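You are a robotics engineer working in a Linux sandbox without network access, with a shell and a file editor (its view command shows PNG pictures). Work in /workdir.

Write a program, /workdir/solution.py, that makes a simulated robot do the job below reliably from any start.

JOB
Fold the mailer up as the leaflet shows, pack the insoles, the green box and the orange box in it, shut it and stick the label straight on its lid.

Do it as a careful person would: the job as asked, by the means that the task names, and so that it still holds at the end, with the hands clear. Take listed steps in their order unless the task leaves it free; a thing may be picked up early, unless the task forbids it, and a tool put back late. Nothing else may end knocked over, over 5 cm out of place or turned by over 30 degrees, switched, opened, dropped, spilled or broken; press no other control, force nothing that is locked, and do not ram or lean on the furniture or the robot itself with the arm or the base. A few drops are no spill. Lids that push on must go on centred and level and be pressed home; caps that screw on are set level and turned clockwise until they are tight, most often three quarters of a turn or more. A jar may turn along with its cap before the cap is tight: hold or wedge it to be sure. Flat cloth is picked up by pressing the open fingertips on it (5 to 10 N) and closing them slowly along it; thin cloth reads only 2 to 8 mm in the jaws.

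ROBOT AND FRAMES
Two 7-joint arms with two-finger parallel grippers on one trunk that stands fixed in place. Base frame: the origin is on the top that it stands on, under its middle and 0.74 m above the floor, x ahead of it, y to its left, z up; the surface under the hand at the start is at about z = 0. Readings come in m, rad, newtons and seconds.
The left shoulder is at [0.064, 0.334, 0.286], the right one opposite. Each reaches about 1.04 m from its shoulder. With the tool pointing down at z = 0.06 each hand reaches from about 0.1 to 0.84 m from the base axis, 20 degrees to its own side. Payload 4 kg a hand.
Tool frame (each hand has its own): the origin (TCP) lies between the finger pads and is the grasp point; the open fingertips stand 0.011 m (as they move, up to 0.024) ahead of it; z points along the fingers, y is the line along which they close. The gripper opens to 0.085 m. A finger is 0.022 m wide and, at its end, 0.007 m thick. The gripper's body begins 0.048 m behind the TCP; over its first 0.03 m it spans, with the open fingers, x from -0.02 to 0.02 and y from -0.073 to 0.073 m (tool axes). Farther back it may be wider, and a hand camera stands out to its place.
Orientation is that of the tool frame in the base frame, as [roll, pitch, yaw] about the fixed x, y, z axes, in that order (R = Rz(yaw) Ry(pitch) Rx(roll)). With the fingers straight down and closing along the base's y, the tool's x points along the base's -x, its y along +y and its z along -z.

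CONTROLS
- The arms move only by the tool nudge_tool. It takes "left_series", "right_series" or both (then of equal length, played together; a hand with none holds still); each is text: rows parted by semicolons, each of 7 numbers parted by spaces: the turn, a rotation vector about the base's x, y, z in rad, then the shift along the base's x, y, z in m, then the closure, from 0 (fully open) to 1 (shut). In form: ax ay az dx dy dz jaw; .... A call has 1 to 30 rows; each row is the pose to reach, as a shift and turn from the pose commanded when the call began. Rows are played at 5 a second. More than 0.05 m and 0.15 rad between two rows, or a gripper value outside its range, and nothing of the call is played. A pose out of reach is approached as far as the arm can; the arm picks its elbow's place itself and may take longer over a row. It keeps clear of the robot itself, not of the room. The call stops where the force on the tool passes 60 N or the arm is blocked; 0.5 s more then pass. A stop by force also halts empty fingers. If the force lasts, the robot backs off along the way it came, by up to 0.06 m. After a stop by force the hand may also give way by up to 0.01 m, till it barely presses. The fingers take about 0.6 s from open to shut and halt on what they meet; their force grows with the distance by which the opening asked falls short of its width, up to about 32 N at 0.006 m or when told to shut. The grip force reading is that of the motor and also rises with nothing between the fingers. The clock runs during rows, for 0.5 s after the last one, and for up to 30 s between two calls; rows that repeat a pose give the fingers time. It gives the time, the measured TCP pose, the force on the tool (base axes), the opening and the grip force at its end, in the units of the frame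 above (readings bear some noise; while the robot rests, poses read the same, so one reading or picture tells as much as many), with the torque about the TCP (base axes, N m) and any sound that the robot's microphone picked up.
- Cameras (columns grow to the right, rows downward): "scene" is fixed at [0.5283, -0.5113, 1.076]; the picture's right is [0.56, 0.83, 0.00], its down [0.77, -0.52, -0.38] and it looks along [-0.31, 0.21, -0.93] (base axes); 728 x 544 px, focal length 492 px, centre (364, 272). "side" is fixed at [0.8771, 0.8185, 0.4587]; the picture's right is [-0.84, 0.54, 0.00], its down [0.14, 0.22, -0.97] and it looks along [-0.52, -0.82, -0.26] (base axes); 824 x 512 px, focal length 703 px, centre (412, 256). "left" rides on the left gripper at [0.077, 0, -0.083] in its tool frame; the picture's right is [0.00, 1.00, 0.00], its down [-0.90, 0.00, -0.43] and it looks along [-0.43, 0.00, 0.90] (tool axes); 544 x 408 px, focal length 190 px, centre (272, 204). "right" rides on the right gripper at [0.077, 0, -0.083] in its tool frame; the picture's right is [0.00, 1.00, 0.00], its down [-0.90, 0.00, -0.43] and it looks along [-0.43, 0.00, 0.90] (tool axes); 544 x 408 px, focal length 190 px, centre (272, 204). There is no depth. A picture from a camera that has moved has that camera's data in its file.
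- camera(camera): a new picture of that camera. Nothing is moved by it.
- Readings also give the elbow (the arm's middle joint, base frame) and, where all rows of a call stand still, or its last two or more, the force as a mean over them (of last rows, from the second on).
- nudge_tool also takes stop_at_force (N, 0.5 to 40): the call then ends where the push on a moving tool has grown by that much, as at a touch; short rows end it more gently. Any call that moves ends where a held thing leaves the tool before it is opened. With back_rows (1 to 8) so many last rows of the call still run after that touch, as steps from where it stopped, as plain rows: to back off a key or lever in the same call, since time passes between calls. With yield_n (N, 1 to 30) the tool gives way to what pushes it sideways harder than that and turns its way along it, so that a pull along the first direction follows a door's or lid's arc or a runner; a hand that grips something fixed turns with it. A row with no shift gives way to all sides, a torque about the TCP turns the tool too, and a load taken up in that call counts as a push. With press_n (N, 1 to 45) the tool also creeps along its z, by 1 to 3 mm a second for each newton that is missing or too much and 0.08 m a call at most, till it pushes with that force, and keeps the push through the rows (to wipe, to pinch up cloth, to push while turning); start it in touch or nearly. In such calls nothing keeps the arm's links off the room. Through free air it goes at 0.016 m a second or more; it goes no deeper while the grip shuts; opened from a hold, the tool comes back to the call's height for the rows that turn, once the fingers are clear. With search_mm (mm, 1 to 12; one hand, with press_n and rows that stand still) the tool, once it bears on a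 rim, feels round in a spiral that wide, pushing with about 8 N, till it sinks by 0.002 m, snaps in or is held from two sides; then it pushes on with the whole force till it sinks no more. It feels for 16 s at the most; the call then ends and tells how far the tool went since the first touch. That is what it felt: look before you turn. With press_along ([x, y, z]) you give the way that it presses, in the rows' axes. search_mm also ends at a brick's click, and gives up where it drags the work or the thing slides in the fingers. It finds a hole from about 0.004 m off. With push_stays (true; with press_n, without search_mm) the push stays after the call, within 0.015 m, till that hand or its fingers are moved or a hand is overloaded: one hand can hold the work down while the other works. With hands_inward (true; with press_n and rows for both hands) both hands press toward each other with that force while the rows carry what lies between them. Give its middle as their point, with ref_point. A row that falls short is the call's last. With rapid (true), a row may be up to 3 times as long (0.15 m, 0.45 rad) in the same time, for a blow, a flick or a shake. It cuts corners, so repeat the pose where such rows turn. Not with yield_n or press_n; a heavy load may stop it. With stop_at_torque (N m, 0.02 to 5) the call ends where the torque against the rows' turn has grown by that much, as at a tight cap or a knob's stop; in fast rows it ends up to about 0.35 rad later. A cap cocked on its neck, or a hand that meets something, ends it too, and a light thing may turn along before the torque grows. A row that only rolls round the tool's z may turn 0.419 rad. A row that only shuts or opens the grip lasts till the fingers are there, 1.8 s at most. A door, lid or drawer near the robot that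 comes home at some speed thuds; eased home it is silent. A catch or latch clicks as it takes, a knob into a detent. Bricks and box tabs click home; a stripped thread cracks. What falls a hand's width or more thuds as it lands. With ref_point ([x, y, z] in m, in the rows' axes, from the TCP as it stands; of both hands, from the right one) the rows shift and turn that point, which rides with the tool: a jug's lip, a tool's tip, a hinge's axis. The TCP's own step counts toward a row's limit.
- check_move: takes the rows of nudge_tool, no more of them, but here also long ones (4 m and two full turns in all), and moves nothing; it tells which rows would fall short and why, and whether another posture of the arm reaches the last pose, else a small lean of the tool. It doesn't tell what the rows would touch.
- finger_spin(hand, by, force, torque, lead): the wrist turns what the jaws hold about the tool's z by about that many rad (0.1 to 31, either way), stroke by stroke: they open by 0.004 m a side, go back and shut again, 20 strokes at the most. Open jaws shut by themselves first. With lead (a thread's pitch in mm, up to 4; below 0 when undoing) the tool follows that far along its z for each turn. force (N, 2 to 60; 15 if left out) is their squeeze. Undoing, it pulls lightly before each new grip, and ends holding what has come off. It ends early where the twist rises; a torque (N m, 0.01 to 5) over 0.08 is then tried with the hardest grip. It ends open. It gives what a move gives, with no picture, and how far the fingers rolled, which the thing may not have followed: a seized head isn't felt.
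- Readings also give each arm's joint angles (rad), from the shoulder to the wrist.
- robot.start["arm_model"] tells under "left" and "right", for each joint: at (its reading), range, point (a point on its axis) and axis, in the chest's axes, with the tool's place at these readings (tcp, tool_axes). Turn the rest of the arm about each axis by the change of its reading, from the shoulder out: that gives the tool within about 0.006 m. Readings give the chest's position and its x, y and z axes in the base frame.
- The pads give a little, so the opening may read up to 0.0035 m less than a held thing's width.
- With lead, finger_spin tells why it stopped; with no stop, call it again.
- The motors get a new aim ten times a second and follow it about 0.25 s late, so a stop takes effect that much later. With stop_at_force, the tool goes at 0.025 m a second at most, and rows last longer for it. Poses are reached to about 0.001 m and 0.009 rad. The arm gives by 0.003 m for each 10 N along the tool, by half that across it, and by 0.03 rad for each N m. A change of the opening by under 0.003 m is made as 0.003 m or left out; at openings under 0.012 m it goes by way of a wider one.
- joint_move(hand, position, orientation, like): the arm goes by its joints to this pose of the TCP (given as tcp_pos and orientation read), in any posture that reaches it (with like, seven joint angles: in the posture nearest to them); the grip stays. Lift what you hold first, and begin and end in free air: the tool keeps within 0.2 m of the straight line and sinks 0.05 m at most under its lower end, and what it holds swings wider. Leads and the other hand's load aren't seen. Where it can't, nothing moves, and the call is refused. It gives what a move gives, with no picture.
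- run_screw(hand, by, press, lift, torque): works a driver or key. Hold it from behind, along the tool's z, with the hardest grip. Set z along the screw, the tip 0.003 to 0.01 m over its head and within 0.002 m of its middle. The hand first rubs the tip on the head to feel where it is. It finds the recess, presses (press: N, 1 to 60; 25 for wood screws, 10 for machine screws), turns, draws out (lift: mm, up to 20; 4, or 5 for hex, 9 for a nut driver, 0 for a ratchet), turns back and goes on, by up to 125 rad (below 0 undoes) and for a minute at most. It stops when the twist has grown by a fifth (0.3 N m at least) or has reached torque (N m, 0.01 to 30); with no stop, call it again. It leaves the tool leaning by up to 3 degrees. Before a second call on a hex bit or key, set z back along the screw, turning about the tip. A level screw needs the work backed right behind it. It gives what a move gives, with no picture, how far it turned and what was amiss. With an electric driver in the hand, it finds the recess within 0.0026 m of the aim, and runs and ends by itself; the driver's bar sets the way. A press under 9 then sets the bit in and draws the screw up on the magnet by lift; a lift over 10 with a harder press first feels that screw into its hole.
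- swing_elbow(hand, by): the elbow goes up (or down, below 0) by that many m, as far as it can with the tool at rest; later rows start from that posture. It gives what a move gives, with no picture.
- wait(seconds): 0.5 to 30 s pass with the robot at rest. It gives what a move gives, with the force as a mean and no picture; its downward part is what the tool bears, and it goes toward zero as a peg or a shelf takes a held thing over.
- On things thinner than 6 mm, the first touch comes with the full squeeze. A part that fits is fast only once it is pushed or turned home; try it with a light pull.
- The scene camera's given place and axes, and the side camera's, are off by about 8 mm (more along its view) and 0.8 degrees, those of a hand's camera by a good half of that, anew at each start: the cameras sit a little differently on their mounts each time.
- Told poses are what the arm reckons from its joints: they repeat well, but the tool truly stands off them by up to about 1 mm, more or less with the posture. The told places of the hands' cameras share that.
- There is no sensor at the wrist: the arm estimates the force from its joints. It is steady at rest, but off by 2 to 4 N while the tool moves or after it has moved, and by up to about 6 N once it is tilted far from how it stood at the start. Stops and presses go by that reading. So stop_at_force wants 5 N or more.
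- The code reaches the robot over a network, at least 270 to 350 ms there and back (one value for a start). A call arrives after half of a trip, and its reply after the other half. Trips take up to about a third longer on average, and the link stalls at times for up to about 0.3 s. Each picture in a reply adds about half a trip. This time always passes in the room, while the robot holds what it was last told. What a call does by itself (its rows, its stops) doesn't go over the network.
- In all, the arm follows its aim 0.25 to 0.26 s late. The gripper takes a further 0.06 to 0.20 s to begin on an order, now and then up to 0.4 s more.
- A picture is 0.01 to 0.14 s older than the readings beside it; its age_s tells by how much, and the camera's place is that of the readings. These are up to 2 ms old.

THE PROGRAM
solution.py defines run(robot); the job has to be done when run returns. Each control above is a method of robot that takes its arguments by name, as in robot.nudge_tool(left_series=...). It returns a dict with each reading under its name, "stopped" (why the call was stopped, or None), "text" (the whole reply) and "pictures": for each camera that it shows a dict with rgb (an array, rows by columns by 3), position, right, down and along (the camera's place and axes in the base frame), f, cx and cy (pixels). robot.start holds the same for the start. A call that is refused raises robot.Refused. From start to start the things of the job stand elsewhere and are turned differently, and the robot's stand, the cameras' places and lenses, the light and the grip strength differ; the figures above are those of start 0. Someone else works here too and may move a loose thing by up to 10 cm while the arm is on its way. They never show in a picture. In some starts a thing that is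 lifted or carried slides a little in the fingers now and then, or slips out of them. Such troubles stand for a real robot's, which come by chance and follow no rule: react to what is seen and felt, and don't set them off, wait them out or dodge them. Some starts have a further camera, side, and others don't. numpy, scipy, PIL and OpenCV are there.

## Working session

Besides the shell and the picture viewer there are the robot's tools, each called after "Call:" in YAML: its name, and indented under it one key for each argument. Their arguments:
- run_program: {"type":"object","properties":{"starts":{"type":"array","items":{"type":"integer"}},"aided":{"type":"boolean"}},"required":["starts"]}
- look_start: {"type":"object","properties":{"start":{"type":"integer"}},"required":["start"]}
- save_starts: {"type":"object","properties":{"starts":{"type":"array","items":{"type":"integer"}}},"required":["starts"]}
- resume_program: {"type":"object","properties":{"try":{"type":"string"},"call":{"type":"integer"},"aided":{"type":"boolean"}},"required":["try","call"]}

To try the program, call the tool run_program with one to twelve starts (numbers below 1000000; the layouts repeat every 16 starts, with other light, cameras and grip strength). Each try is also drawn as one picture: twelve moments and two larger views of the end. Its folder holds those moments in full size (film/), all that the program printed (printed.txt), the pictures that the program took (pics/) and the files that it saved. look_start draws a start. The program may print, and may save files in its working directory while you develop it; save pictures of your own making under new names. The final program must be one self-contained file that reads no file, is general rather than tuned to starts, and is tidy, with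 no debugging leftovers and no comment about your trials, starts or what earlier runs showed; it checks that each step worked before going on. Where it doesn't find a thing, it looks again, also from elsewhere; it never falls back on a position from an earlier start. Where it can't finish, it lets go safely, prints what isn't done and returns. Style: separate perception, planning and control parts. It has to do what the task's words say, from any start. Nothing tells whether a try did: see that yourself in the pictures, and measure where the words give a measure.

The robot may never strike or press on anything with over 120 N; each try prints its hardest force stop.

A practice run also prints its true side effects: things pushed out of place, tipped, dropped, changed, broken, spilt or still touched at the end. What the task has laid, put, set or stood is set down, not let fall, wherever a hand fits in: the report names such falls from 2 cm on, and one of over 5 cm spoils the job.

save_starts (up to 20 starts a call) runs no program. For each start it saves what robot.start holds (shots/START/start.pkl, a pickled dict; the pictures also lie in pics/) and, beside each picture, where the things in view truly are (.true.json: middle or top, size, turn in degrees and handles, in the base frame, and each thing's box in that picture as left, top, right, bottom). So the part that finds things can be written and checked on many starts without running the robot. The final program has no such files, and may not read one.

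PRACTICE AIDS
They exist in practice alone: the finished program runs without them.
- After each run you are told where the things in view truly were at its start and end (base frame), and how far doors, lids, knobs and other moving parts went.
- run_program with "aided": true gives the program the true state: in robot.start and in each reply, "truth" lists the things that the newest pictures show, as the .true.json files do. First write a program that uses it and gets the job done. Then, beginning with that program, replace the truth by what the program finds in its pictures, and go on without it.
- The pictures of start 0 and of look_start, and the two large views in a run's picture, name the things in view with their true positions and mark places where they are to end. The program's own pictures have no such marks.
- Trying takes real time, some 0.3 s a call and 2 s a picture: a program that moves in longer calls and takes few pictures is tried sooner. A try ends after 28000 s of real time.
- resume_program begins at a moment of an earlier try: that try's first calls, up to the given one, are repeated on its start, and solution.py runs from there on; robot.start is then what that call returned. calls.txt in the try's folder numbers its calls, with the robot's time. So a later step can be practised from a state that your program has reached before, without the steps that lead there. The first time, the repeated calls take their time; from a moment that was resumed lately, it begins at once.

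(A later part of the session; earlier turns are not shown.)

```bash
cd /workdir && cat src/k_kin.py src/p_rig.py
```

```text
# ======================================================================================================
# Planning: the arms and the room
# ======================================================================================================

ROW_TIME = 0.2
ROW_TURN = 0.145
TOP_SPEED = 0.245
WRIST_RANGE = (0.25, 0.71)  # from the shoulder

# A hand and the poses that it goes through; a number among them sets the speed from there on.
Way = namedtuple("Way", "hand poses")


def rows_along(start, poses, speed):
    """One pose a row, from a start through the given poses."""
    rows = []
    for goal in poses:
        if not isinstance(goal, Pose):
            speed = goal
            continue
        length = max(norm(goal.tcp - start.tcp), norm(goal.tip - start.tip))
        count = max(length / (speed * ROW_TIME), norm(turn_between(start.axes, goal.axes)) / ROW_TURN)
        count = max(1, int(np.ceil(count - 1e-6)))
        rows += [start.toward(goal, (k + 1) / count) for k in range(count)]
        start = goal
    return rows


class Arm:
    """The kinematics of one arm, from the model that the robot gives."""

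    def __init__(self, model, chest):
        frame, shift, points, axes = np.eye(3), chest, [], []
        for point, axis, angle in zip(np.array(model["point"]), unit(np.array(model["axis"])), model["at"]):
            points.append(frame @ point + shift)
            axes.append(frame @ axis)
            frame = frame @ turn(axis, -angle)
            shift = points[-1] - frame @ point
        # With all joints at zero, as reckoned above, the arm points straight up.
        heights = [point[2] for point in (*points[1::2], frame @ model["tcp"] + shift)]
        self.shoulder = vec(*points[0][:2], heights[0])
        self.upper, self.lower, self.hand = np.diff(heights)
        self.signs = np.sign(np.sum(axes, axis=1))
        self.tool = frame @ np.transpose(model["tool_axes"])

    def reach(self, pose):
        """From the shoulder to the wrist."""
        return pose.tcp - self.hand * pose.axes[:, 2] - self.shoulder

    def posture(self, pose, swivel):
        """The joint angles for a pose, with the elbow swung from its highest place forward by an angle."""
        reach = self.reach(pose)
        line, length = unit(reach), norm(reach)
        along = (self.upper ** 2 - self.lower ** 2 + length ** 2) / (2 * length)
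        across = max((turn(line, angle) @ unit(Z - line * line[2]) for angle in (swivel, -swivel)), key=X.dot)
        elbow = along * line + np.sqrt(max(self.upper ** 2 - along ** 2, 0)) * across
        frame, angles = np.eye(3), []
        for link in (elbow, reach - elbow, pose.axes[:, 2]):
            x, y, z = frame.T @ link
            angles += [np.arctan2(y, x), np.arctan2(np.hypot(x, y), z)]
            frame = frame @ turn(Z, angles[-2]) @ turn(Y, angles[-1])
        if abs(angles[2]) > 2.4:  # the upper arm leans away from the wrist
            angles[:3] = wrap(angles[0] + np.pi), -angles[1], wrap(angles[2] + np.pi)
        rest = frame.T @ pose.axes @ self.tool.T
        return vec(*angles, np.arctan2(rest[1, 0], rest[0, 0])) * self.signs

    def roll(self, pose):
        """How far the camera is turned from facing away from the shoulder; the wrist cannot pass half a turn."""
        reach = self.reach(pose)
        upright = Rotation.align_vectors([-Z], [pose.axes[:, 2]])[0].apply(pose.axes[:, 0])
        return wrap(np.arctan2(upright[1], upright[0]) - np.arctan2(reach[1], reach[0]))

    def free_way(self, start, end):
        """Rows through free air that roll the wrist the possible way round and keep it off the shoulder."""
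        middle = start.toward(end, 0.5)
        if abs(wrap(self.roll(middle) - (self.roll(start) + self.roll(end)) / 2)) > np.pi / 2:
            middle = Pose(middle.tip, middle.axes @ turn(Z, np.pi), middle.gap)
        rows = rows_along(start, [middle, end], 0.85 * TOP_SPEED)
        for k, pose in enumerate(rows[:-1]):
            reach = self.reach(pose)
            outward = reach * [1, 1, 0]
            needed = np.sqrt(max((WRIST_RANGE[0] + 0.01) ** 2 - reach[2] ** 2, 0.18 ** 2))
            rows[k] = pose.shifted(unit(outward) * max(0, needed - norm(outward)))
        return rows_along(start, rows, TOP_SPEED)


def past_faces(outside):
    """The distances of some points from a solid, given how far they lie outside each of its faces."""
    return norm(np.maximum(outside, 0)) + np.minimum(outside.max(axis=-1), 0)


class Block(namedtuple("Block", "place half height rounding")):
    """Something that stands on the bench: an upright box, grown all round by its rounding."""

    def distance(self, points):
        return past_faces(np.abs(self.place.to_own(points)) - [*self.half, self.height]) - self.rounding


class Easel(namedtuple("Easel", "place")):
    """The leaflet on its stand, with all that is behind it."""

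    def distance(self, points):
        (x, y, z), (width, run, height) = self.place.to_own(points).T, LEAFLET
        before = (z * run - y * height) / np.hypot(run, height)
        return past_faces(np.column_stack([abs(x) - width / 2, before, z - height])) - 0.003


def feeder_block(label):
    return Block(label.moved(0, 0.0375, 0), mm(60, 70.5), FEEDER_HEIGHT, 0)


def mailer_block(mailer):
    return Block(mailer, mm(95, 53), RIM, 0)


def goods_block(goods, seen):
    return Block(seen.place, (goods.length / 2, goods.width / 2), seen.top, 0)


def board_block(goods, place):
    """The part of the board around one of the goods."""
    return Block(place, (0.09, goods.width / 2 + 0.03), BOARD + GOODS_HEIGHT, 0)


class Room:
    """Rates plans by the arms' reach and by how clear the hands and the card keep of what stands about."""

    MARGIN = 0.012
    ARM_TO_TRUNK = 0.07

    def __init__(self, arms):
        self.arms = arms
        trunk = Place(0, 0, 0)
        self.robot = [Block(Place(*arm.shoulder[:2], 0), (0, 0), arm.shoulder[2], 0.046) for arm in arms.values()]
        self.robot += [Block(trunk, (0, 0), 1, 0.02), Block(trunk, (0.03, 0), 0.07, 0.04)]
        self.things = {}
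        self.bench_front = np.inf

    def sweep(self, plan):
        """What a plan takes up, in its own frame: balls, each hand's wrist places, and the points pressed on.
        Card that only slides flat on the bench passes under the robot's feet."""
        poses = {hand: [pose for way in vars(plan).values() if isinstance(way, Way) and way.hand == hand
                        for pose in way.poses if isinstance(pose, Pose)] for hand in HANDS}
        balls = [hand_balls(pose) for hand in HANDS for pose in poses[hand]]
        for folds in getattr(plan, "shapes", []):
            for corners in panel_corners(folds).values():
                rim = np.linspace(corners, np.roll(corners, 1, axis=0), 4, endpoint=False).reshape(-1, 3)
                balls.append(np.column_stack([rim, np.full(len(rim), -self.MARGIN / 2)]))
        balls = np.vstack(balls)
        balls = balls[np.unique(np.round(balls / 0.006), axis=0, return_index=True)[1]]
        wrists = {arm: np.reshape([arm.reach(pose) + arm.shoulder for pose in poses[hand]], (-1, 3))
                  for hand, arm in self.arms.items()}
        bearing = np.array([mm(0, -15, 0), *getattr(plan, "bearing", [])])
        raised = balls[:, 2] > (CARD if hasattr(plan, "slides") else -np.inf)
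        return balls, raised, wrists, bearing, hasattr(plan, "swivel")

    def lack(self, sweep, place, but=()):
        """By how much, in all, a plan at a place falls short of reach, of clearance and of bench to bear on."""
        balls, raised, wrists, bearing, swivelled = sweep
        centres, radii = place.to_base(balls[:, :3]), balls[:, 3]
        spare = [block.distance(centres[raised]) - radii[raised] for block in self.robot]
        spare += [block.distance(centres) - radii for name, block in self.things.items() if name not in but]
        for arm, points in wrists.items():
            reach = place.to_base(points) - arm.shoulder
            spare += [norm(reach) - WRIST_RANGE[0] + self.MARGIN / 2, WRIST_RANGE[1] - norm(reach)]
            if not swivelled:
                share = np.clip(-(reach[:, :2] @ arm.shoulder[:2]) / norm(reach[:, :2]) ** 2, 0, 1)
                spare.append(norm(arm.shoulder[:2] + share[:, None] * reach[:, :2]) - self.ARM_TO_TRUNK)
        spare.append(self.bench_front + self.MARGIN / 2 - place.to_base(bearing)[:, 0])
        return norm([self.MARGIN - values.min(initial=self.MARGIN) for values in spare])

    def fits(self, plans, place):
        return all(self.lack(self.sweep(plan), place) < self.MARGIN for plan in plans)

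    def best_plan(self, plans, place, but=()):
        """The first of some plans that fits at a place, else the one that fits best."""
        return min(plans, key=lambda plan: self.lack(self.sweep(plan), place, but))

    def best_place(self, plans, handy):
        """Where the mailer should lie for some plans: as near to a handy place as there is room."""
        sweeps = [self.sweep(plan) for plan in plans]

        def cost(place):
            return 1000 * sum(self.lack(sweep, place) ** 2 for sweep in sweeps) + place.distance(handy)

        best = handy
        for step, count in ((0.03, 3), (0.012, 2), (0.004, 2)):
            steps = step * np.arange(-count, count + 1)
            best = min((best.moved(x, y, 4 * yaw) for x, y, yaw in itertools.product(steps, repeat=3)), key=cost)
        return best

    def best_route(self, plan, start, goal):
        """The places through which the mailer slides most freely to a goal, turning one way round or the other."""
        sweep, steps = self.sweep(plan), 0.015 * np.arange(-10, 11)
        spots = (start.origin + goal.origin)[:2] / 2 + np.array(list(itertools.product(steps, repeat=2)))
        short = wrap(goal.yaw - start.yaw)
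        options = []
        for angle in (short, short - np.sign(short) * 2 * np.pi)[:1 + (abs(short) > 2.3)]:
            costs, routes = vec(0), [[start]]
            yaws = start.yaw + np.linspace(0, angle, int(10 * abs(angle)) + 2)
            for places in [[Place(*spot, yaw) for spot in spots] for yaw in yaws] + [[goal]]:
                ends, nexts = np.array([route[-1].origin for route in routes]), np.array([p.origin for p in places])
                totals = costs + norm(nexts[:, None] - ends) ** 2
                routes = [routes[k] + [place] for k, place in zip(totals.argmin(axis=1), places)]
                costs = totals.min(axis=1) + [30 * self.lack(sweep, place) ** 2 for place in places]
            options.append((costs[0], routes[0]))
        return min(options, key=lambda option: option[0])[1]


# ======================================================================================================
# Control: the arms
# ======================================================================================================

MAX_ROWS = 30


def mirror_image(picture):
    rgb = np.asarray(picture["rgb"])
    camera = {name: vec(1, -1, 1) * picture[name] for name in ("position", "right", "down", "along")}
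    return {**picture, **camera, "right": -camera["right"], "rgb": rgb[:, ::-1].copy(), "cx": rgb.shape[1] - picture["cx"]}


class Rig:
    """Moves the two hands from pose to pose and keeps the newest readings.
    A mirrored rig swaps left and right in all that it takes and gives, so that the same plans serve
    when the things stand the other way round."""

    def __init__(self, robot, reading, mirrored):
        self.robot, self.reading, self.mirrored = robot, reading, mirrored
        self.real = {hand: OTHER[hand] if mirrored else hand for hand in HANDS}
        self.signs = vec(1, -1 if mirrored else 1, 1)
        chest = vec(*robot.start["chest position"])
        self.arms = {hand: Arm(robot.start["arm_model"][hand], chest) for hand in HANDS}
        self.aim = {hand: self.pose(hand) for hand in HANDS}
        self.clicks = 0

    def read(self, hand, name):
        return np.array(self.reading[f"{self.real[hand]}_{name}"], float)

    def force(self, hand):
        return self.read(hand, "force") * self.signs

    def pose(self, hand):
        axes = Rotation.from_euler("xyz", self.read(hand, "orientation")).as_matrix()
        gap = min(float(self.read(hand, "width")), FULL_GAP)
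        return Pose.from_tcp(self.read(hand, "tcp_pos"), axes, gap).reflected(self.signs)

    def posture(self, hand, pose, swivel):
        return self.arms[self.real[hand]].posture(pose.reflected(self.signs), swivel)

    def settle(self, hand):
        """Takes the measured pose for the commanded one: right after a stop, and for a hand in free air."""
        now = self.pose(hand)
        self.aim[hand] = Pose.from_tcp(now.tcp, now.axes, self.aim[hand].gap)

    def pictures_in(self, reply):
        pictures = {hand: reply["pictures"][real] for hand, real in self.real.items() if real in reply["pictures"]}
        return {hand: mirror_image(picture) if self.mirrored else picture for hand, picture in pictures.items()}

    def picture(self, hand):
        return self.pictures_in(self.robot.camera(camera=self.real[hand]))[hand]

    def wait(self, seconds):
        self.reading = self.robot.wait(seconds=seconds)

    def row(self, hand, pose):
        aim, pose = self.aim[hand].reflected(self.signs), pose.reflected(self.signs)
        closure = np.clip(1 - pose.gap / FULL_GAP, 0, 1)
        return " ".join(f"{v:.5f}" for v in (*turn_between(aim.axes, pose.axes), *(pose.tcp - aim.tcp), closure))

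    def play(self, rows, **options):
        """Plays lists of poses, one pose a row, and returns why the robot stopped, or None.
        Card that brushes off the fingers stops both hands as if it had been held; they then go on."""
        while any(rows.values()):
            count = min(MAX_ROWS, max(map(len, rows.values())))
            part = {hand: (poses + poses[-1:] * count)[:count] for hand, poses in rows.items() if poses}
            series = {f"{self.real[hand]}_series": "; ".join(self.row(hand, pose) for pose in poses)
                      for hand, poses in part.items()}
            self.reading = self.robot.nudge_tool(**series, **options)
            self.aim.update({hand: poses[-1] for hand, poses in part.items()})
            self.clicks += "click" in self.reading["text"]
            stopped = self.reading["stopped"]
            if stopped:
                meant = dict(self.aim)
                for hand in HANDS:
                    self.settle(hand)
                brushed = re.search(r"row (\d+).*left the tool", stopped)
                if not brushed:
                    return stopped
                rows = {hand: rows_along(self.aim[hand], rows.get(hand, [])[int(brushed[1]) - 1:] or [meant[hand]],
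                                         TOP_SPEED) for hand in HANDS}
            elif "short by" in self.reading["text"]:
                for hand in part:
                    self.settle(hand)
                return "a pose is out of reach"
            else:
                rows = {hand: poses[count:] for hand, poses in rows.items()}
        return None

    def move(self, hand, poses, speed=0.1):
        """Moves a hand straight from pose to pose."""
        stopped = self.play({hand: rows_along(self.aim[hand], poses, speed)})
        if stopped:
            raise Trouble(stopped)

    def travel(self, **goals):
        """Moves one hand or both through free air."""
        stopped = self.play({hand: [row for start, end in zip([self.aim[hand], *poses], poses)
                                    for row in self.arms[hand].free_way(start, end)]
                             for hand, poses in goals.items()})
        for hand in goals:
            self.settle(hand)
        if stopped:
            raise Trouble(stopped)

    def lower(self, hand, pose):
        """Moves a load toward a pose until it touches down."""
        self.play({hand: rows_along(self.aim[hand], [pose], 0.025)}, stop_at_force=6)
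        self.settle(hand)

    def twisted(self, hand):
        return np.abs(self.read(hand, "joint angles") - self.posture(hand, self.aim[hand], 0)).max() > 0.6

    def repose(self, hand, pose, swivel=0):
        """Goes to a pose by the joints, which also puts the arm into its plain posture."""
        real = pose.reflected(self.signs)
        self.reading = self.robot.joint_move(
            hand=self.real[hand], position=real.tcp.tolist(), like=self.posture(hand, pose, swivel).tolist(),
            orientation=Rotation.from_matrix(real.axes).as_euler("xyz").tolist())
        self.settle(hand)
        if self.reading["stopped"]:
            raise Trouble(self.reading["stopped"])

    def let_go(self):
        """Sets down any load, opens the fingers a little, and draws each hand back and up as far as it goes."""
        for hand in sorted(HANDS, key=lambda hand: self.force(hand)[2] + self.read(hand, "finger_force")):
            self.settle(hand)
            if self.read(hand, "width") > self.aim[hand].gap + 0.03 and self.read(hand, "finger_force") > 10:
                self.lower(hand, self.aim[hand].at_height(0))
            now = self.pose(hand)
            loose = Pose.from_tcp(now.tcp, now.axes, min(now.gap + 0.015, FULL_GAP))
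            clear = loose.backed(0.09 * (loose.tip[2] < 0.25))
            for poses in ([loose] * 3, [clear], [0.2, clear.at_height(0.28)]):
                with contextlib.suppress(self.robot.Refused):
                    self.play({hand: rows_along(self.aim[hand], poses, 0.08)})

    def raise_elbow(self, hand):
        self.reading = self.robot.swing_elbow(hand=self.real[hand], by=0.3)
        self.settle(hand)
```

```bash
cd /workdir && cat src/m_plans.py
```

```text
# ======================================================================================================
# Planning: the strokes, in the mailer's own frame
# ======================================================================================================
# A plan holds named ways, the shapes that the card goes through, and the points that bear on the bench.
# A crease keeps about 0.6 of its farthest bend, so each one is bent well past where it is to stay.

AROUND_TRUNK = 0.8  # how far an elbow swings forward to let its hand work behind the mailer
WALLS_UP = {"front": 85, "back": 85, "tuck": 22}
TRAY = {**WALLS_UP, **{(name, side): 90 for name in ("front ear", "back ear", "outer", "top", "inner")
                       for side in (1, -1)}}


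def leading_corner(axes, direction):
    """From the middle of the shut fingertips to their edge that leads in a direction."""
    pull = direction @ axes[:, :2]
    return axes[:, :2] @ (np.where(abs(pull) > 0.02, np.sign(pull), 0) * PAD)


def pushing(hinge, out, radius, angle, axes):
    """Shut fingertips behind a panel that rises from the bench, touching it at a radius from its crease."""
    ahead, along = swung(out, Z, angle + 90), np.cross(out, Z)
    corner = leading_corner(axes, ahead)
    return Pose(hinge + radius * swung(out, Z, angle) - ahead * CARD / 2 - corner + along * (along @ corner), axes)


def sweeping(hinge, out, inward, radius, angle, axes):
    """Shut fingers beside a flap that swings from out toward inward, at a radius from its crease."""
    ahead = swung(out, inward, angle + 90)
    standoff = CARD / 2 + leading_corner(axes, ahead) @ ahead
    return Pose(hinge + radius * swung(out, inward, angle) - ahead * standoff, axes)


def plan_lift(side, hinge, out, length, axes, press):
    """Raises a flat panel by its edge: a fingertip pushes the edge toward the crease and carries it up by
    friction, while the other hand presses the blank on the bench."""
    worker, holder = HAND_AT[side], HAND_AT[-side]
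    foot = hinge + out * (leading_corner(axes, out) @ out) + Z * (leading_corner(axes, Z) @ Z - 0.001)

    def edge(beyond, angle=0):
        return Pose(foot + (length + beyond) * swung(out, Z, angle), axes)

    above = edge(0.008).shifted(0.03 * Z)
    arc = [edge(-0.0075, angle) for angle in range(0, 61, 5)]
    return SimpleNamespace(
        worker_comes=Way(worker, [above.at_height(0.12), above]),
        holder_comes=Way(holder, [press.at_height(0.12), press.at_height(0.03)]),
        hold=Way(holder, [press]),
        lift=Way(worker, [above, edge(0.006).shifted(0.008 * Z), 0.03, edge(0.004), arc[0], 0.45 * length, *arc]),
        leave=Way(worker, [0.12, edge(0.023, 60)]),
        radial=swung(out, Z, 60), bearing=[press.tip])


def with_hands_swapped(plan):
    return SimpleNamespace(**{name: Way(OTHER[way.hand], way.poses) if isinstance(way, Way) else way
                              for name, way in vars(plan).items()})


def plans_front(mailer):
    """The ways to fold the front wall, the better ones first."""
    if mailer.faces_robot():
        return [with_hands_swapped(plan_front(side, x, lean, 0, slant))
                for lean, slant, x, side in itertools.product((0, 4, 7), (35, 42), (22, 45), (-1, 1))]
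    return [plan_front(side, x, lean, holder_lean, 35)
            for lean, holder_lean, x, side in itertools.product((0, 4, 7), (0, 8, 16), (22, 45), (-1, 1))]


def plan_front(side, x, lean, holder_lean, slant):
    """Folds the front wall up. The fingers lean to lift its edge, and slant to press it down."""
    plan = plan_lift(side, mm(-side * x, -49, 0), -Y, 0.060, leaning(0, -lean),
                     at(-side * (x - 2), 28, 3, leaning(-side * (35 + 0.6 * holder_lean), -holder_lean)))
    worker, x = HAND_AT[side], side * (47 - x)
    low, high = leaning(0, -20), leaning(side * 5, -slant)

    def wall(angle, radius):
        return pushing(mm(x, -49, 1.5), -Y, radius / 1000, angle, high)

    plan.bend = Way(worker, [0.2, at(x, -135, 45, low), at(x, -130, 8, low), 0.08, at(x, -110, 10, low),
                             at(x, -95, 22, low), wall(60, 45), wall(90, 45), wall(115, 50), wall(128, 54),
                             wall(135, 54), 0.05, wall(135, 54).shifted(mm(0, 2, -19))])
    plan.relax = Way(worker, [wall(120, 50), wall(90, 50), wall(70, 50), 0.2, at(x + side * 35, -130, 100, high)])
    return plan


def survey_stations(hands):
    """Pairs of poses to look at the bench from: one hand over its middle, the other over its own side."""
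    middle = 1 if abs(hands["left"].tip[1]) < abs(hands["right"].tip[1]) else -1
    return [{HAND_AT[-side]: at(x, -side * (480 + y), 300, leaning(20, 0, X), 85),
             HAND_AT[side]: at(x, -side * (20 + y), 300, leaning(20, 0, X), 85)}
            for side, x, y in ((middle, 330, 0), (middle, 370, 90), (-middle, 330, 0))]


def plans_aside(side):
    """Where a hand may wait, clear of the mailer and with it in view."""
    return [SimpleNamespace(waits=Way(HAND_AT[side], [at(side * 210, y, z, leaning(side * 20, lean), 85)]))
            for y, z, lean in ((-80, 150, -15), (-40, 200, -8))]


def plan_drag(camera):
    """Pinches the standing front wall from above, to slide the mailer about."""
    grip = at(40, -55, 38, leaning(0, -7, camera), 40)
    return SimpleNamespace(
        comes=Way("left", [grip.at_height(0.11)]),
        grip=Way("left", [grip.at_height(0.09), 0.15, grip, grip.opened(0.02), *[grip.opened(0)] * 2]),
        release=Way("left", [grip, grip, grip, 0.2, grip.at_height(0.11)]),
        shapes=[{"front": 85}], swivel=AROUND_TRUNK, slides=True)


def plan_tuck_lift():
    """Raises the tuck flap a little, so that a finger gets under the lid."""
    plan = plan_lift(1, mm(0, 205, 0), Y, 0.054, leaning(0, 0), at(0, 140, 3, leaning(0, -35)))
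    plan.ready = Way("left", [at(30, 120, 120, leaning(0, 0))])
    plan.shapes, plan.swivel = [{"front": 85}], AROUND_TRUNK
    return plan


def plan_back():
    """Folds the back wall up, by a finger that starts under the tuck flap and ends on the wall itself."""
    axes, press = leaning(0, 0), at(-182, 15, 3, leaning(-22, -20))

    def flap(angle):
        radius = np.interp(angle, [1.5, 5.5, 16, 30, 45, 60, 140], [204, 202.5, 200, 197.5, 195, 194, 197])
        return Pose(mm(-30, 60, 0) + radius / 1000 * swung(Y, Z, angle), axes)

    def wall(angle, radius):
        return pushing(mm(-30, 49, 1.5), Y, radius / 1000, angle, axes)

    return SimpleNamespace(
        worker_comes=Way("left", [at(-30, 262, 60, axes)]),
        holder_comes=Way("right", [at(-60, 0, 40, leaning(-10, -20)), press.at_height(0.03)]),
        hold=Way("right", [press]),
        bend=Way("left", [at(-30, 272, 45, axes), at(-30, 272, 6, axes), 0.05, flap(1.5), flap(5.5), 0.1,
                          *map(flap, (16, 30, 45, 60, 75, 90, 105, 120, 132, 143)),
                          0.15, wall(132, 160), wall(132, 54), wall(135, 54),
                          0.05, wall(135, 54).shifted(mm(0, -2, -26))]),
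        relax=Way("left", [wall(132, 54), 0.2, wall(130, 160), *map(flap, (125, 110, 95, 85)), at(0, 100, 240, axes),
                           at(100, -100, 250, axes)]),
        shapes=[{"front": 85, "back": angle} for angle in (0, 30, 60)], bearing=[press.tip - 0.035 * Y], swivel=AROUND_TRUNK)


def plan_side_lift(side):
    """Raises the end of a side's inner wall a little, so that a finger gets under that side."""
    press = at(side * 118, -5, 3, leaning(-side * 35, -12))
    plan = plan_lift(side, mm(side * 161, 0, 0), side * X, 0.061, leaning(0, -10 if side < 0 else 0), press)
    plan.holder_comes = Way(HAND_AT[-side], [press.at_height(0.09).shifted(mm(-side * 100, -30, 0)),
                                             press.at_height(0.03)])
    plan.shapes = [open_side(side)]
    return plan


def open_side(side):
    """The card's shape before a side is folded; side 1 comes first."""
    return {name: angle for name, angle in TRAY.items() if name in WALLS_UP or (side < 0 and name[1] > 0)}


def plan_clamp(side):
    """Holds the mailer, and its front wall upright, by a deep pinch, while the other hand works at a side."""
    hand, grip = HAND_AT[-side], at(-side * 45, -49, 4, leaning(-side * 25, 0, -X))
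    wide, loose = grip.shifted(-0.008 * Y).opened(0.056), grip.at_height(0.008).opened(0.03)
    return SimpleNamespace(
        comes=Way(hand, [wide.at_height(0.1)]),
        grip=Way(hand, [wide.at_height(0.09), wide.at_height(0.045), 0.05, *[grip.at_height(0.03).opened(0.013)] * 3,
                        0.04, grip.opened(0.013), grip, grip]),
        release=Way(hand, [loose, loose, loose, 0.2, loose.at_height(0.1)]),
        bearing=[grip.tip + 0.004 * Y])


def plan_ear(side, end):
    """Swings the ear of the back wall (end 1) or of the front wall (end -1) inward."""
    hand = HAND_AT[side]
    leans, low, farthest = ((-34, -25), 14, 166) if end > 0 else ((-14, 0), 20, 168)
    way = [at(side * 130, end * y, 30, leaning(side * 48, leans[0])) for y in (90, 26)]
    for angle in (50, 75, 100, 120, farthest - 12, farthest):
        hinge = mm(side * 90, end * 49, np.interp(angle, [25, 90], [30, low]))
        axes = leaning(side * np.interp(angle, [30, 90], [48, 31]), np.interp(angle, [50, 110], leans))
        way.append(sweeping(hinge, side * X, -end * Y, 0.031, angle, axes))
    return SimpleNamespace(
        comes=Way(hand, [at(side * 162, y, 80 if end > 0 else 55, leaning(side * 34, leans[0])) for y in (0, end * 90)]),
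        bend=Way(hand, way),
        relax=Way(hand, [0.15, *way[-2:-5:-1], at(side * 125, end * 15, 28, way[3].axes),
                         at(side * 155, 0, 55, way[2].axes)]),
        shapes=[open_side(side)])


def plan_roll(side):
    """Raises a side's outer wall and rolls its inner wall over the ears, till the tab clicks into the floor."""
    hand, behind = HAND_AT[side], leaning(side * 20, -18)

    def inner_finger(x, z, lean, gap=0):
        axes = leaning(side * lean, -15)
        outward = axes[:, 1] * np.sign(side * axes[0, 1])
        return Pose(mm(side * x, -3, z) + outward * gap / 2000, axes, gap / 1000)

    def under(*stations):
        return [inner_finger(*vec(96, -1) + radius * swung(X, Y, angle)[:2], 35) for angle, radius in stations]

    def straddle(gap, *stations):
        return [inner_finger(*station, gap) for station in stations]

    return SimpleNamespace(
        looks=Way(hand, [at(side * 150, -10, 95, leaning(side * 25, -10), 85)]),
        goes_behind=Way(hand, [at(side * 165, 10, 122, behind), at(side * 160, 100, 122, behind),
                               at(side * 120, 100, 122, behind)]),
        right_back=Way(hand, [at(side * 120, 85, 122, behind), 0.04, *[at(side * 120, 56, 122, behind)] * 2,
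                              at(side * 120, 70, 122, behind), 0.15, at(side * 165, 75, 122, behind),
                              at(side * 170, 10, 115, behind)]),
        unroll=Way(hand, [*straddle(0, (62, 115, 10), (62, 68, 10), (100, 68, 10), (125, 60, 5), (145, 46, 0),
                                    (175, 30, 0), (198, 14, 0), *[(205, 6, 0)] * 20, (205, 110, 15))]),
        comes=Way(hand, straddle(0, (230, 110, 30), (243, 60, 35), (238, 8, 35))),
        raise_wall=Way(hand, [0.09, *under((3, 116), (11, 111), (26, 109), (45, 108), (62, 108), (78, 108)),
                              0.15, *under((60, 108), (40, 106), (30, 98), *[(32, 79)] * 3),
                              0.08, *under((50, 78), (70, 78), (85, 78), (96, 78))]),
        curl=Way(hand, [0.03, inner_finger(100, 80, 35), *straddle(
            22, *[(100, 80, 35)] * 5, (88, 75.5, 35), (81.5, 74, 33), (75.7, 68.8, 25), (73, 60.7, 12),
            (73, 51, 3), (73, 45, -2), (74, 40, -10)), inner_finger(71, 32, -12, 28)]),
        pinch=Way(hand, [0.03, *straddle(0, *[(86, 31, -12)] * 3, (86.5, 31.5, -9), (87, 32, -6), (88, 32.5, -3),
                                         (88.5, 33, 0))]),
        rock_out=Way(hand, [0.03, *straddle(0, (89, 33.5, 3), (89, 34, 6), (88.5, 34.5, 9), (88, 35, 12))]),
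        rock_in=Way(hand, [0.03, *straddle(0, (89.5, 33, 0), (90.5, 32, -4), (91.5, 31, -8), (92.5, 30, -12),
                                           (93, 29.5, -14), (93.5, 29, -16))]),
        release=Way(hand, [*[inner_finger(93.5, 29, -16).opened(0.04)] * 3,
                           at(side * 89.5, -12, 122, leaning(0, -15), 40)]),
        shapes=[open_side(side)], bearing=[mm(side * 90, -10, 0)])


def up_lid(angle):
    """The direction from the lid's crease along a lid that is bent forward by an angle from upright."""
    return swung(Z, -Y, angle)


def on_lid(x, radius, angle, inside=0):
    """A point of the lid, or so many mm off its inner face."""
    return mm(x, 49, 62.5) + (radius * up_lid(angle) + inside * up_lid(angle + 90)) / 1000


def plan_open_lid():
    """Bends the lid back, out of the way of the hand that packs."""
    axes = leaning(-20, -40)
    way = [Pose(on_lid(-65, 80, angle, 9), axes) for angle in (0, -20, -40, -62)]
    return SimpleNamespace(
        comes=Way("right", [Pose(on_lid(-65, 80, 0, 30), axes)]),
        bend=Way("right", way),
        relax=Way("right", [*way[-2::-1], Pose(on_lid(-90, 100, 0, 40), axes)]))


def plan_packing():
    """The room that packing takes over the mailer."""
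    return SimpleNamespace(
        lower=Way("right", [at(x, 0, z, leaning(0, 0, X), 60) for x in (-20, 20) for z in (35, 100)]),
        shapes=[{**TRAY, "lid": -25}])


def grips_on(goods):
    """The grips on one of the goods, in its frame, each with a cost: across it, else lengthwise or by an end."""
    spots = [(0, goods.grip, 0, goods.width)]
    if goods.length < FULL_GAP:
        spots.append((5, 0, np.pi / 2, goods.length))
    else:
        spots += [(5, end * (goods.length / 2 - 0.014), 0, goods.width - 0.005) for end in (1, -1)]
    for (cost, x, yaw, gap), camera, lean in itertools.product(spots, (X, -X), range(-40, 41, 5)):
        axes = turn(Z, yaw) @ leaning(lean, 0, camera)
        yield cost + abs(lean) / 10, Pose(vec(x, 0, 0.005 + 0.4 * abs(axes[2, 0]) * PAD[0]), axes, gap)


def ajar(grip):
    return grip.opened(min(grip.gap + 0.014, FULL_GAP))


def plan_transfer(arm, goods, seen, mailer, neighbours):
    """How one of the goods is taken, in the base frame, and would then stand on the mailer's floor, in that frame.
    The grip keeps clear of the neighbouring blocks and of the lid, and leans as little as the arm's reach allows."""
    foot = min((0, BOARD, BOARD + GOODS_HEIGHT), key=lambda level: abs(level + GOODS_HEIGHT - seen.top))
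    options = []
    for (cost, grip), flip in itertools.product(grips_on(goods), (0, np.pi)):
        (take,), (put,) = seen.place.carry([grip.shifted(foot * Z)]), Place(0, 0, flip).carry([grip])
        if put.axes[1, 0] < 0.1 and put.axes[1, 2] > -0.1:
            lowest, = mailer.carry([put.shifted(0.03 * Z)])
            nearest = min(norm(arm.reach(pose)) for pose in (take, take.shifted(0.05 * Z), lowest))
            rolls, balls = vec(arm.roll(take), arm.roll(lowest)), hand_balls(ajar(take))
            overlap = max((balls[:, 3] - block.distance(balls[:, :3])).max() for block in neighbours)
            lack = max(0, WRIST_RANGE[0] + 0.005 - nearest) + max(0, abs(rolls).max() - 2.7) / 10 + max(0, overlap)
            options.append((cost + 1000 * lack + 0.3 * (abs(rolls[0]) + np.ptp(rolls)), overlap, take, put))
    _, overlap, take, put = min(options, key=lambda option: option[0])
    if overlap > 0.015:
        raise Trouble("there is no room to grip it")
    away = min((seen.place.origin - block.place.origin for block in neighbours), key=norm)
    return SimpleNamespace(take=take, put=put, by_an_end=abs(put.tip[0]) > 0.03, away=unit(away))


def sweep_rim(axes):
    """Pushes in what has fallen on the side wall, and ends with the mailer's inside in view."""
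    return Way("right", [at(0, 0, 140, axes), at(-175, -15, 140, axes), at(-175, -15, 70, axes), 0.05,
                         at(-120, 0, 70, axes), at(-45, 0, 70, axes), 0.1, at(0, 0, 110, axes, 70)])


def plan_wall_grip(side):
    """Holds the tray by a side wall."""
    hand, grip = HAND_AT[side], at(side * 89.5, -14, 40, leaning(0, -35), 36)
    return SimpleNamespace(
        comes=Way(hand, [grip.shifted(mm(0, -30, 60))]),
        grip=Way(hand, [grip.shifted(0.035 * Z), grip, grip.opened(0.02), *[grip.opened(0)] * 2]),
        release=Way(hand, [grip, grip, grip, grip.shifted(mm(0, -10, 45))]))


def plan_tuck(lid, tuck):
    """Creases the tuck flap: pinches its end and rolls the wrist."""
    def flap(lid, tuck, gap=0, x=-55):
        along = up_lid(lid + tuck)
        return Pose(on_lid(x, 95, lid) + 0.041 * along, pointing(X, -along), gap / 1000)

    return SimpleNamespace(
        comes=Way("right", [flap(lid, tuck, 85, -160)]),
        grip=Way("right", [0.15, flap(lid, tuck, 70, -145), flap(lid, tuck, 70), *[flap(lid, tuck)] * 2]),
        bend=Way("right", [flap(-20, 30), flap(-12, 50), flap(-5, 70), *[flap(0, a) for a in (90, 110, 125, 138)]]),
        relax=Way("right", [flap(0, 120), flap(0, 100), flap(0, 82)]),
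        release=Way("right", [*[flap(0, 82, 30)] * 3, 0.2, flap(0, 82, 30, -165)]),
        shapes=[{**TRAY, "lid": -25}])


def plan_wing(side, lid=-8):
    """Swings one of the lid's wings inward."""
    hand, axes = HAND_AT[side], pointing(vec(-side, 0.45, -0.25), -Y)

    def beside(x, inside):
        return Pose(on_lid(side * x, 52, lid, inside), axes)

    def wing(angle, give=0):
        return sweeping(on_lid(side * 82, 52, lid + give), side * X, up_lid(lid + give + 90), 0.040, angle, axes)

    return SimpleNamespace(
        comes=Way(hand, [beside(175, 30)]),
        bend=Way(hand, [0.2, beside(160, -35), 0.1, beside(120, -35), wing(0), wing(30, 5), wing(60, 5), wing(90),
                        wing(120), wing(145, -4), wing(160, -6), wing(172, -4)]),
        relax=Way(hand, [0.15, wing(150), wing(120), wing(90), beside(160, 60)]),
        shapes=[TRAY])


def plan_shut(lid=-13, tuck=80):
    """Shuts the lid with one finger on it, while the other bends the tuck flap in behind the front wall."""
    press = at(-99, -10, 61, leaning(-21, -12, -X))

    def straddle(angle, bend, on_flap, radius, loose=0):
        angle = max(angle, min(lid, 50))
        back = on_lid(25, radius, angle, -1.5)
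        front = on_lid(25, 95, angle) + (on_flap * up_lid(angle + bend) - 1.5 * up_lid(angle + bend + 90)) / 1000
        across = unit(back - front)
        front = front - across * loose / 1000
        return Pose((back + front) / 2, pointing(np.cross(across, X), -X), norm(back - front))

    def top(angle):
        return Pose(on_lid(25, 72, angle, -1.5) - 0.025 * Y, leaning(0, 0, -X), 0.05)

    first = straddle(35, min(tuck, 75), 42, 65)
    stations = [(38, 90, 39, 65), (42, 103, 35, 65), (45, 112, 31, 65), (52, 113, 30, 65), (58, 113, 30, 65),
                (63, 113, 28, 66), (70, 110, 23, 68)]
    return SimpleNamespace(
        holder_comes=Way("right", [press.shifted(mm(-40, -30, 50)), press.shifted(0.025 * Z)]),
        hold=Way("right", [press]),
        worker_comes=Way("left", [at(150, -50, 200, leaning(30, -25), 85)]),
        ready=Way("left", [at(60, 40, 215, first.axes, 85)]),
        catch=Way("left", [0.2, *[at(25, 50, z, first.axes, 85) for z in (200, 175)], 0.1,
                           at(25, 30, 140, first.axes, 85), at(25, 10, 132, first.axes, 85),
                           straddle(35, min(tuck, 75), 42, 65, loose=20)]),
        guide=Way("left", [0.02, *[first] * 3, *[straddle(*station) for station in stations for _ in range(3)]]),
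        descend=Way("left", [0.2, top(70).at_height(0.2), top(70).shifted(0.03 * Z)]),
        bend=Way("left", [0.04, *map(top, (76, 84, 90, 96, 96))]),
        relax=Way("left", [0.02, top(90), top(90).shifted(0.012 * Z), 0.1, top(90).shifted(0.07 * Z).opened(FULL_GAP)]),
        looks=Way("right", [at(-150, 0, 130, leaning(-20, -10, -X), 85)]),
        shapes=[TRAY], bearing=[mm(-90, -35, 0)])


def plans_peel(label):
    """The ways to take the label, the better ones first."""
    looking = leaning(0, -15, Y) if label.faces_robot() else leaning(0, -30, -X)
    return [plan_peel(looking, slant, rolling) for slant in (25, 10, 40, 60) for rolling in (1, 0.5)]


def plan_peel(looking, slant, rolling):
    """Takes the label by a free corner and peels it off lengthwise; in the label's frame.
    The fingers come at a slant to its edge, and roll by a share of the angle by which it is peeled."""
    level = at(39, -23, 0, pointing(swung(Y, -X, slant), -X))
    grip = level.turned(turn(level.axes[:, 0], rad(22)), level.tip).at_height(FEEDER_HEIGHT + 0.0035)

    def peeled(angle, up_to):
        tip = grip.turned(turn(Y, -rad(angle)), vec(up_to / 1000, 0, FEEDER_HEIGHT)).tip
        return Pose(tip, turn(Y, -rolling * rad(angle)) @ grip.axes)

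    wide = grip.opened(0.03)
    way = [peeled(*station) for station in ((15, 20), (30, 17), (40, 10), (45, 0), (45, -17), (45, -35), (45, -60))]
    return SimpleNamespace(
        held=level,
        ready=Way("left", [at(30, -20, 160, looking, 85)]),
        comes=Way("left", [wide.backed(0.05).shifted(0.03 * Z)]),
        grip=Way("left", [wide.backed(0.025), 0.05, wide, grip.opened(0.015), grip, grip]),
        peel=Way("left", [0.025, *way, 0.1, way[-1].shifted(0.03 * Z)]))


def plan_stick(grip):
    """Lays the label, held in a grip, on the lid, far edge first; the other hand pins it and dabs it all over."""
    axes = leaning(-15, -8)
    sloping = turn(Y, rad(6)) @ turn(X, -rad(28)) @ grip.axes

    def held(slope, lift=0):
        far_edge = vec(grip.tip[0], LABEL[1] / 2, 0)
        return Pose(far_edge + mm(0, 0, 63 + lift) - norm(far_edge - grip.tip) * swung(Y, -Z, slope), sloping)

    def dab(x, y):
        return [0.1, at(x, y, 78, axes), 0.03, *[at(x, y, 63.5, axes)] * 2]

    laid = held(11.5)
    loose = laid.shifted(0.005 * sloping[:, 1] * np.sign(sloping[2, 1])).opened(0.01)
    return SimpleNamespace(
        comes=Way("left", [held(28, 60).shifted(mm(60, -30, 0)), held(28, 25)]),
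        other_looks=Way("right", [at(-70, 35, 130, axes, 85)]),
        lay=Way("left", [held(28, 15), 0.02, held(28), held(18), laid]),
        pin=Way("right", [at(-30, 22, 110, axes), *dab(-15, 20)]),
        release=Way("left", [*[loose] * 5, 0.02, loose.shifted(mm(10, -25, 0)), 0.1, loose.shifted(mm(60, -70, 40))]),
        dab=Way("right", [at(-15, 20, 78, axes)] + [pose for y in (22, 0, -22) for x in (-30, 5, 40)
                                                    for pose in (*dab(x, y), 0.1, at(x, y, 78, axes))]),
        inspect=Way("right", [at(-15, 45, 135, axes, 85)]))


def choose_places(room, label_grip):
    """Where the mailer is to lie for each stage. The handy places are where the arms' joints are most at ease."""
    def folding(side):
        return [plan_ear(side, -1), plan_clamp(side), plan_ear(side, 1), plan_roll(side)]

    stages = {
        "back": ((0.28, -0.16, 90), [plan_tuck_lift(), plan_back()]),
        ("lift", 1): ((0.28, -0.16, 90), [plan_side_lift(1), plan_clamp(1)]),
        ("roll", 1): ((0.28, -0.16, 90), folding(1)),
        ("lift", -1): ((0.255, -0.12, 103), [plan_clamp(1), plan_side_lift(-1), plan_clamp(-1)]),
        ("roll", -1): ((0.255, -0.12, 103), [*folding(-1), plan_open_lid()]),
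        "pack": ((0.255, -0.16, 92), [plan_clamp(-1), plan_packing(), plan_wall_grip(1)]),
        ("wing", -1): ((0.255, -0.15, 112), [plan_wall_grip(1), plan_tuck(-24, 23), plan_wing(-1)]),
        ("wing", 1): ((0.255, -0.18, 88), [plan_wall_grip(1), plan_wall_grip(-1), plan_wing(1)]),
        "shut": ((0.25, -0.15, 108), [plan_wall_grip(-1), plan_shut(), plan_stick(label_grip)]),
    }
    places = {}
    for stage, ((x, y, yaw), plans) in stages.items():
        handy = Place(x, y, rad(yaw))
        places[stage] = room.best_place(plans, handy)
        if stage[0] == "roll" and not room.fits(plans, places[stage]):
            places[stage] = room.best_place(plans[1:], handy)
            places["front ear", stage[1]] = room.best_place(plans[:2], places[stage])
    return places
```

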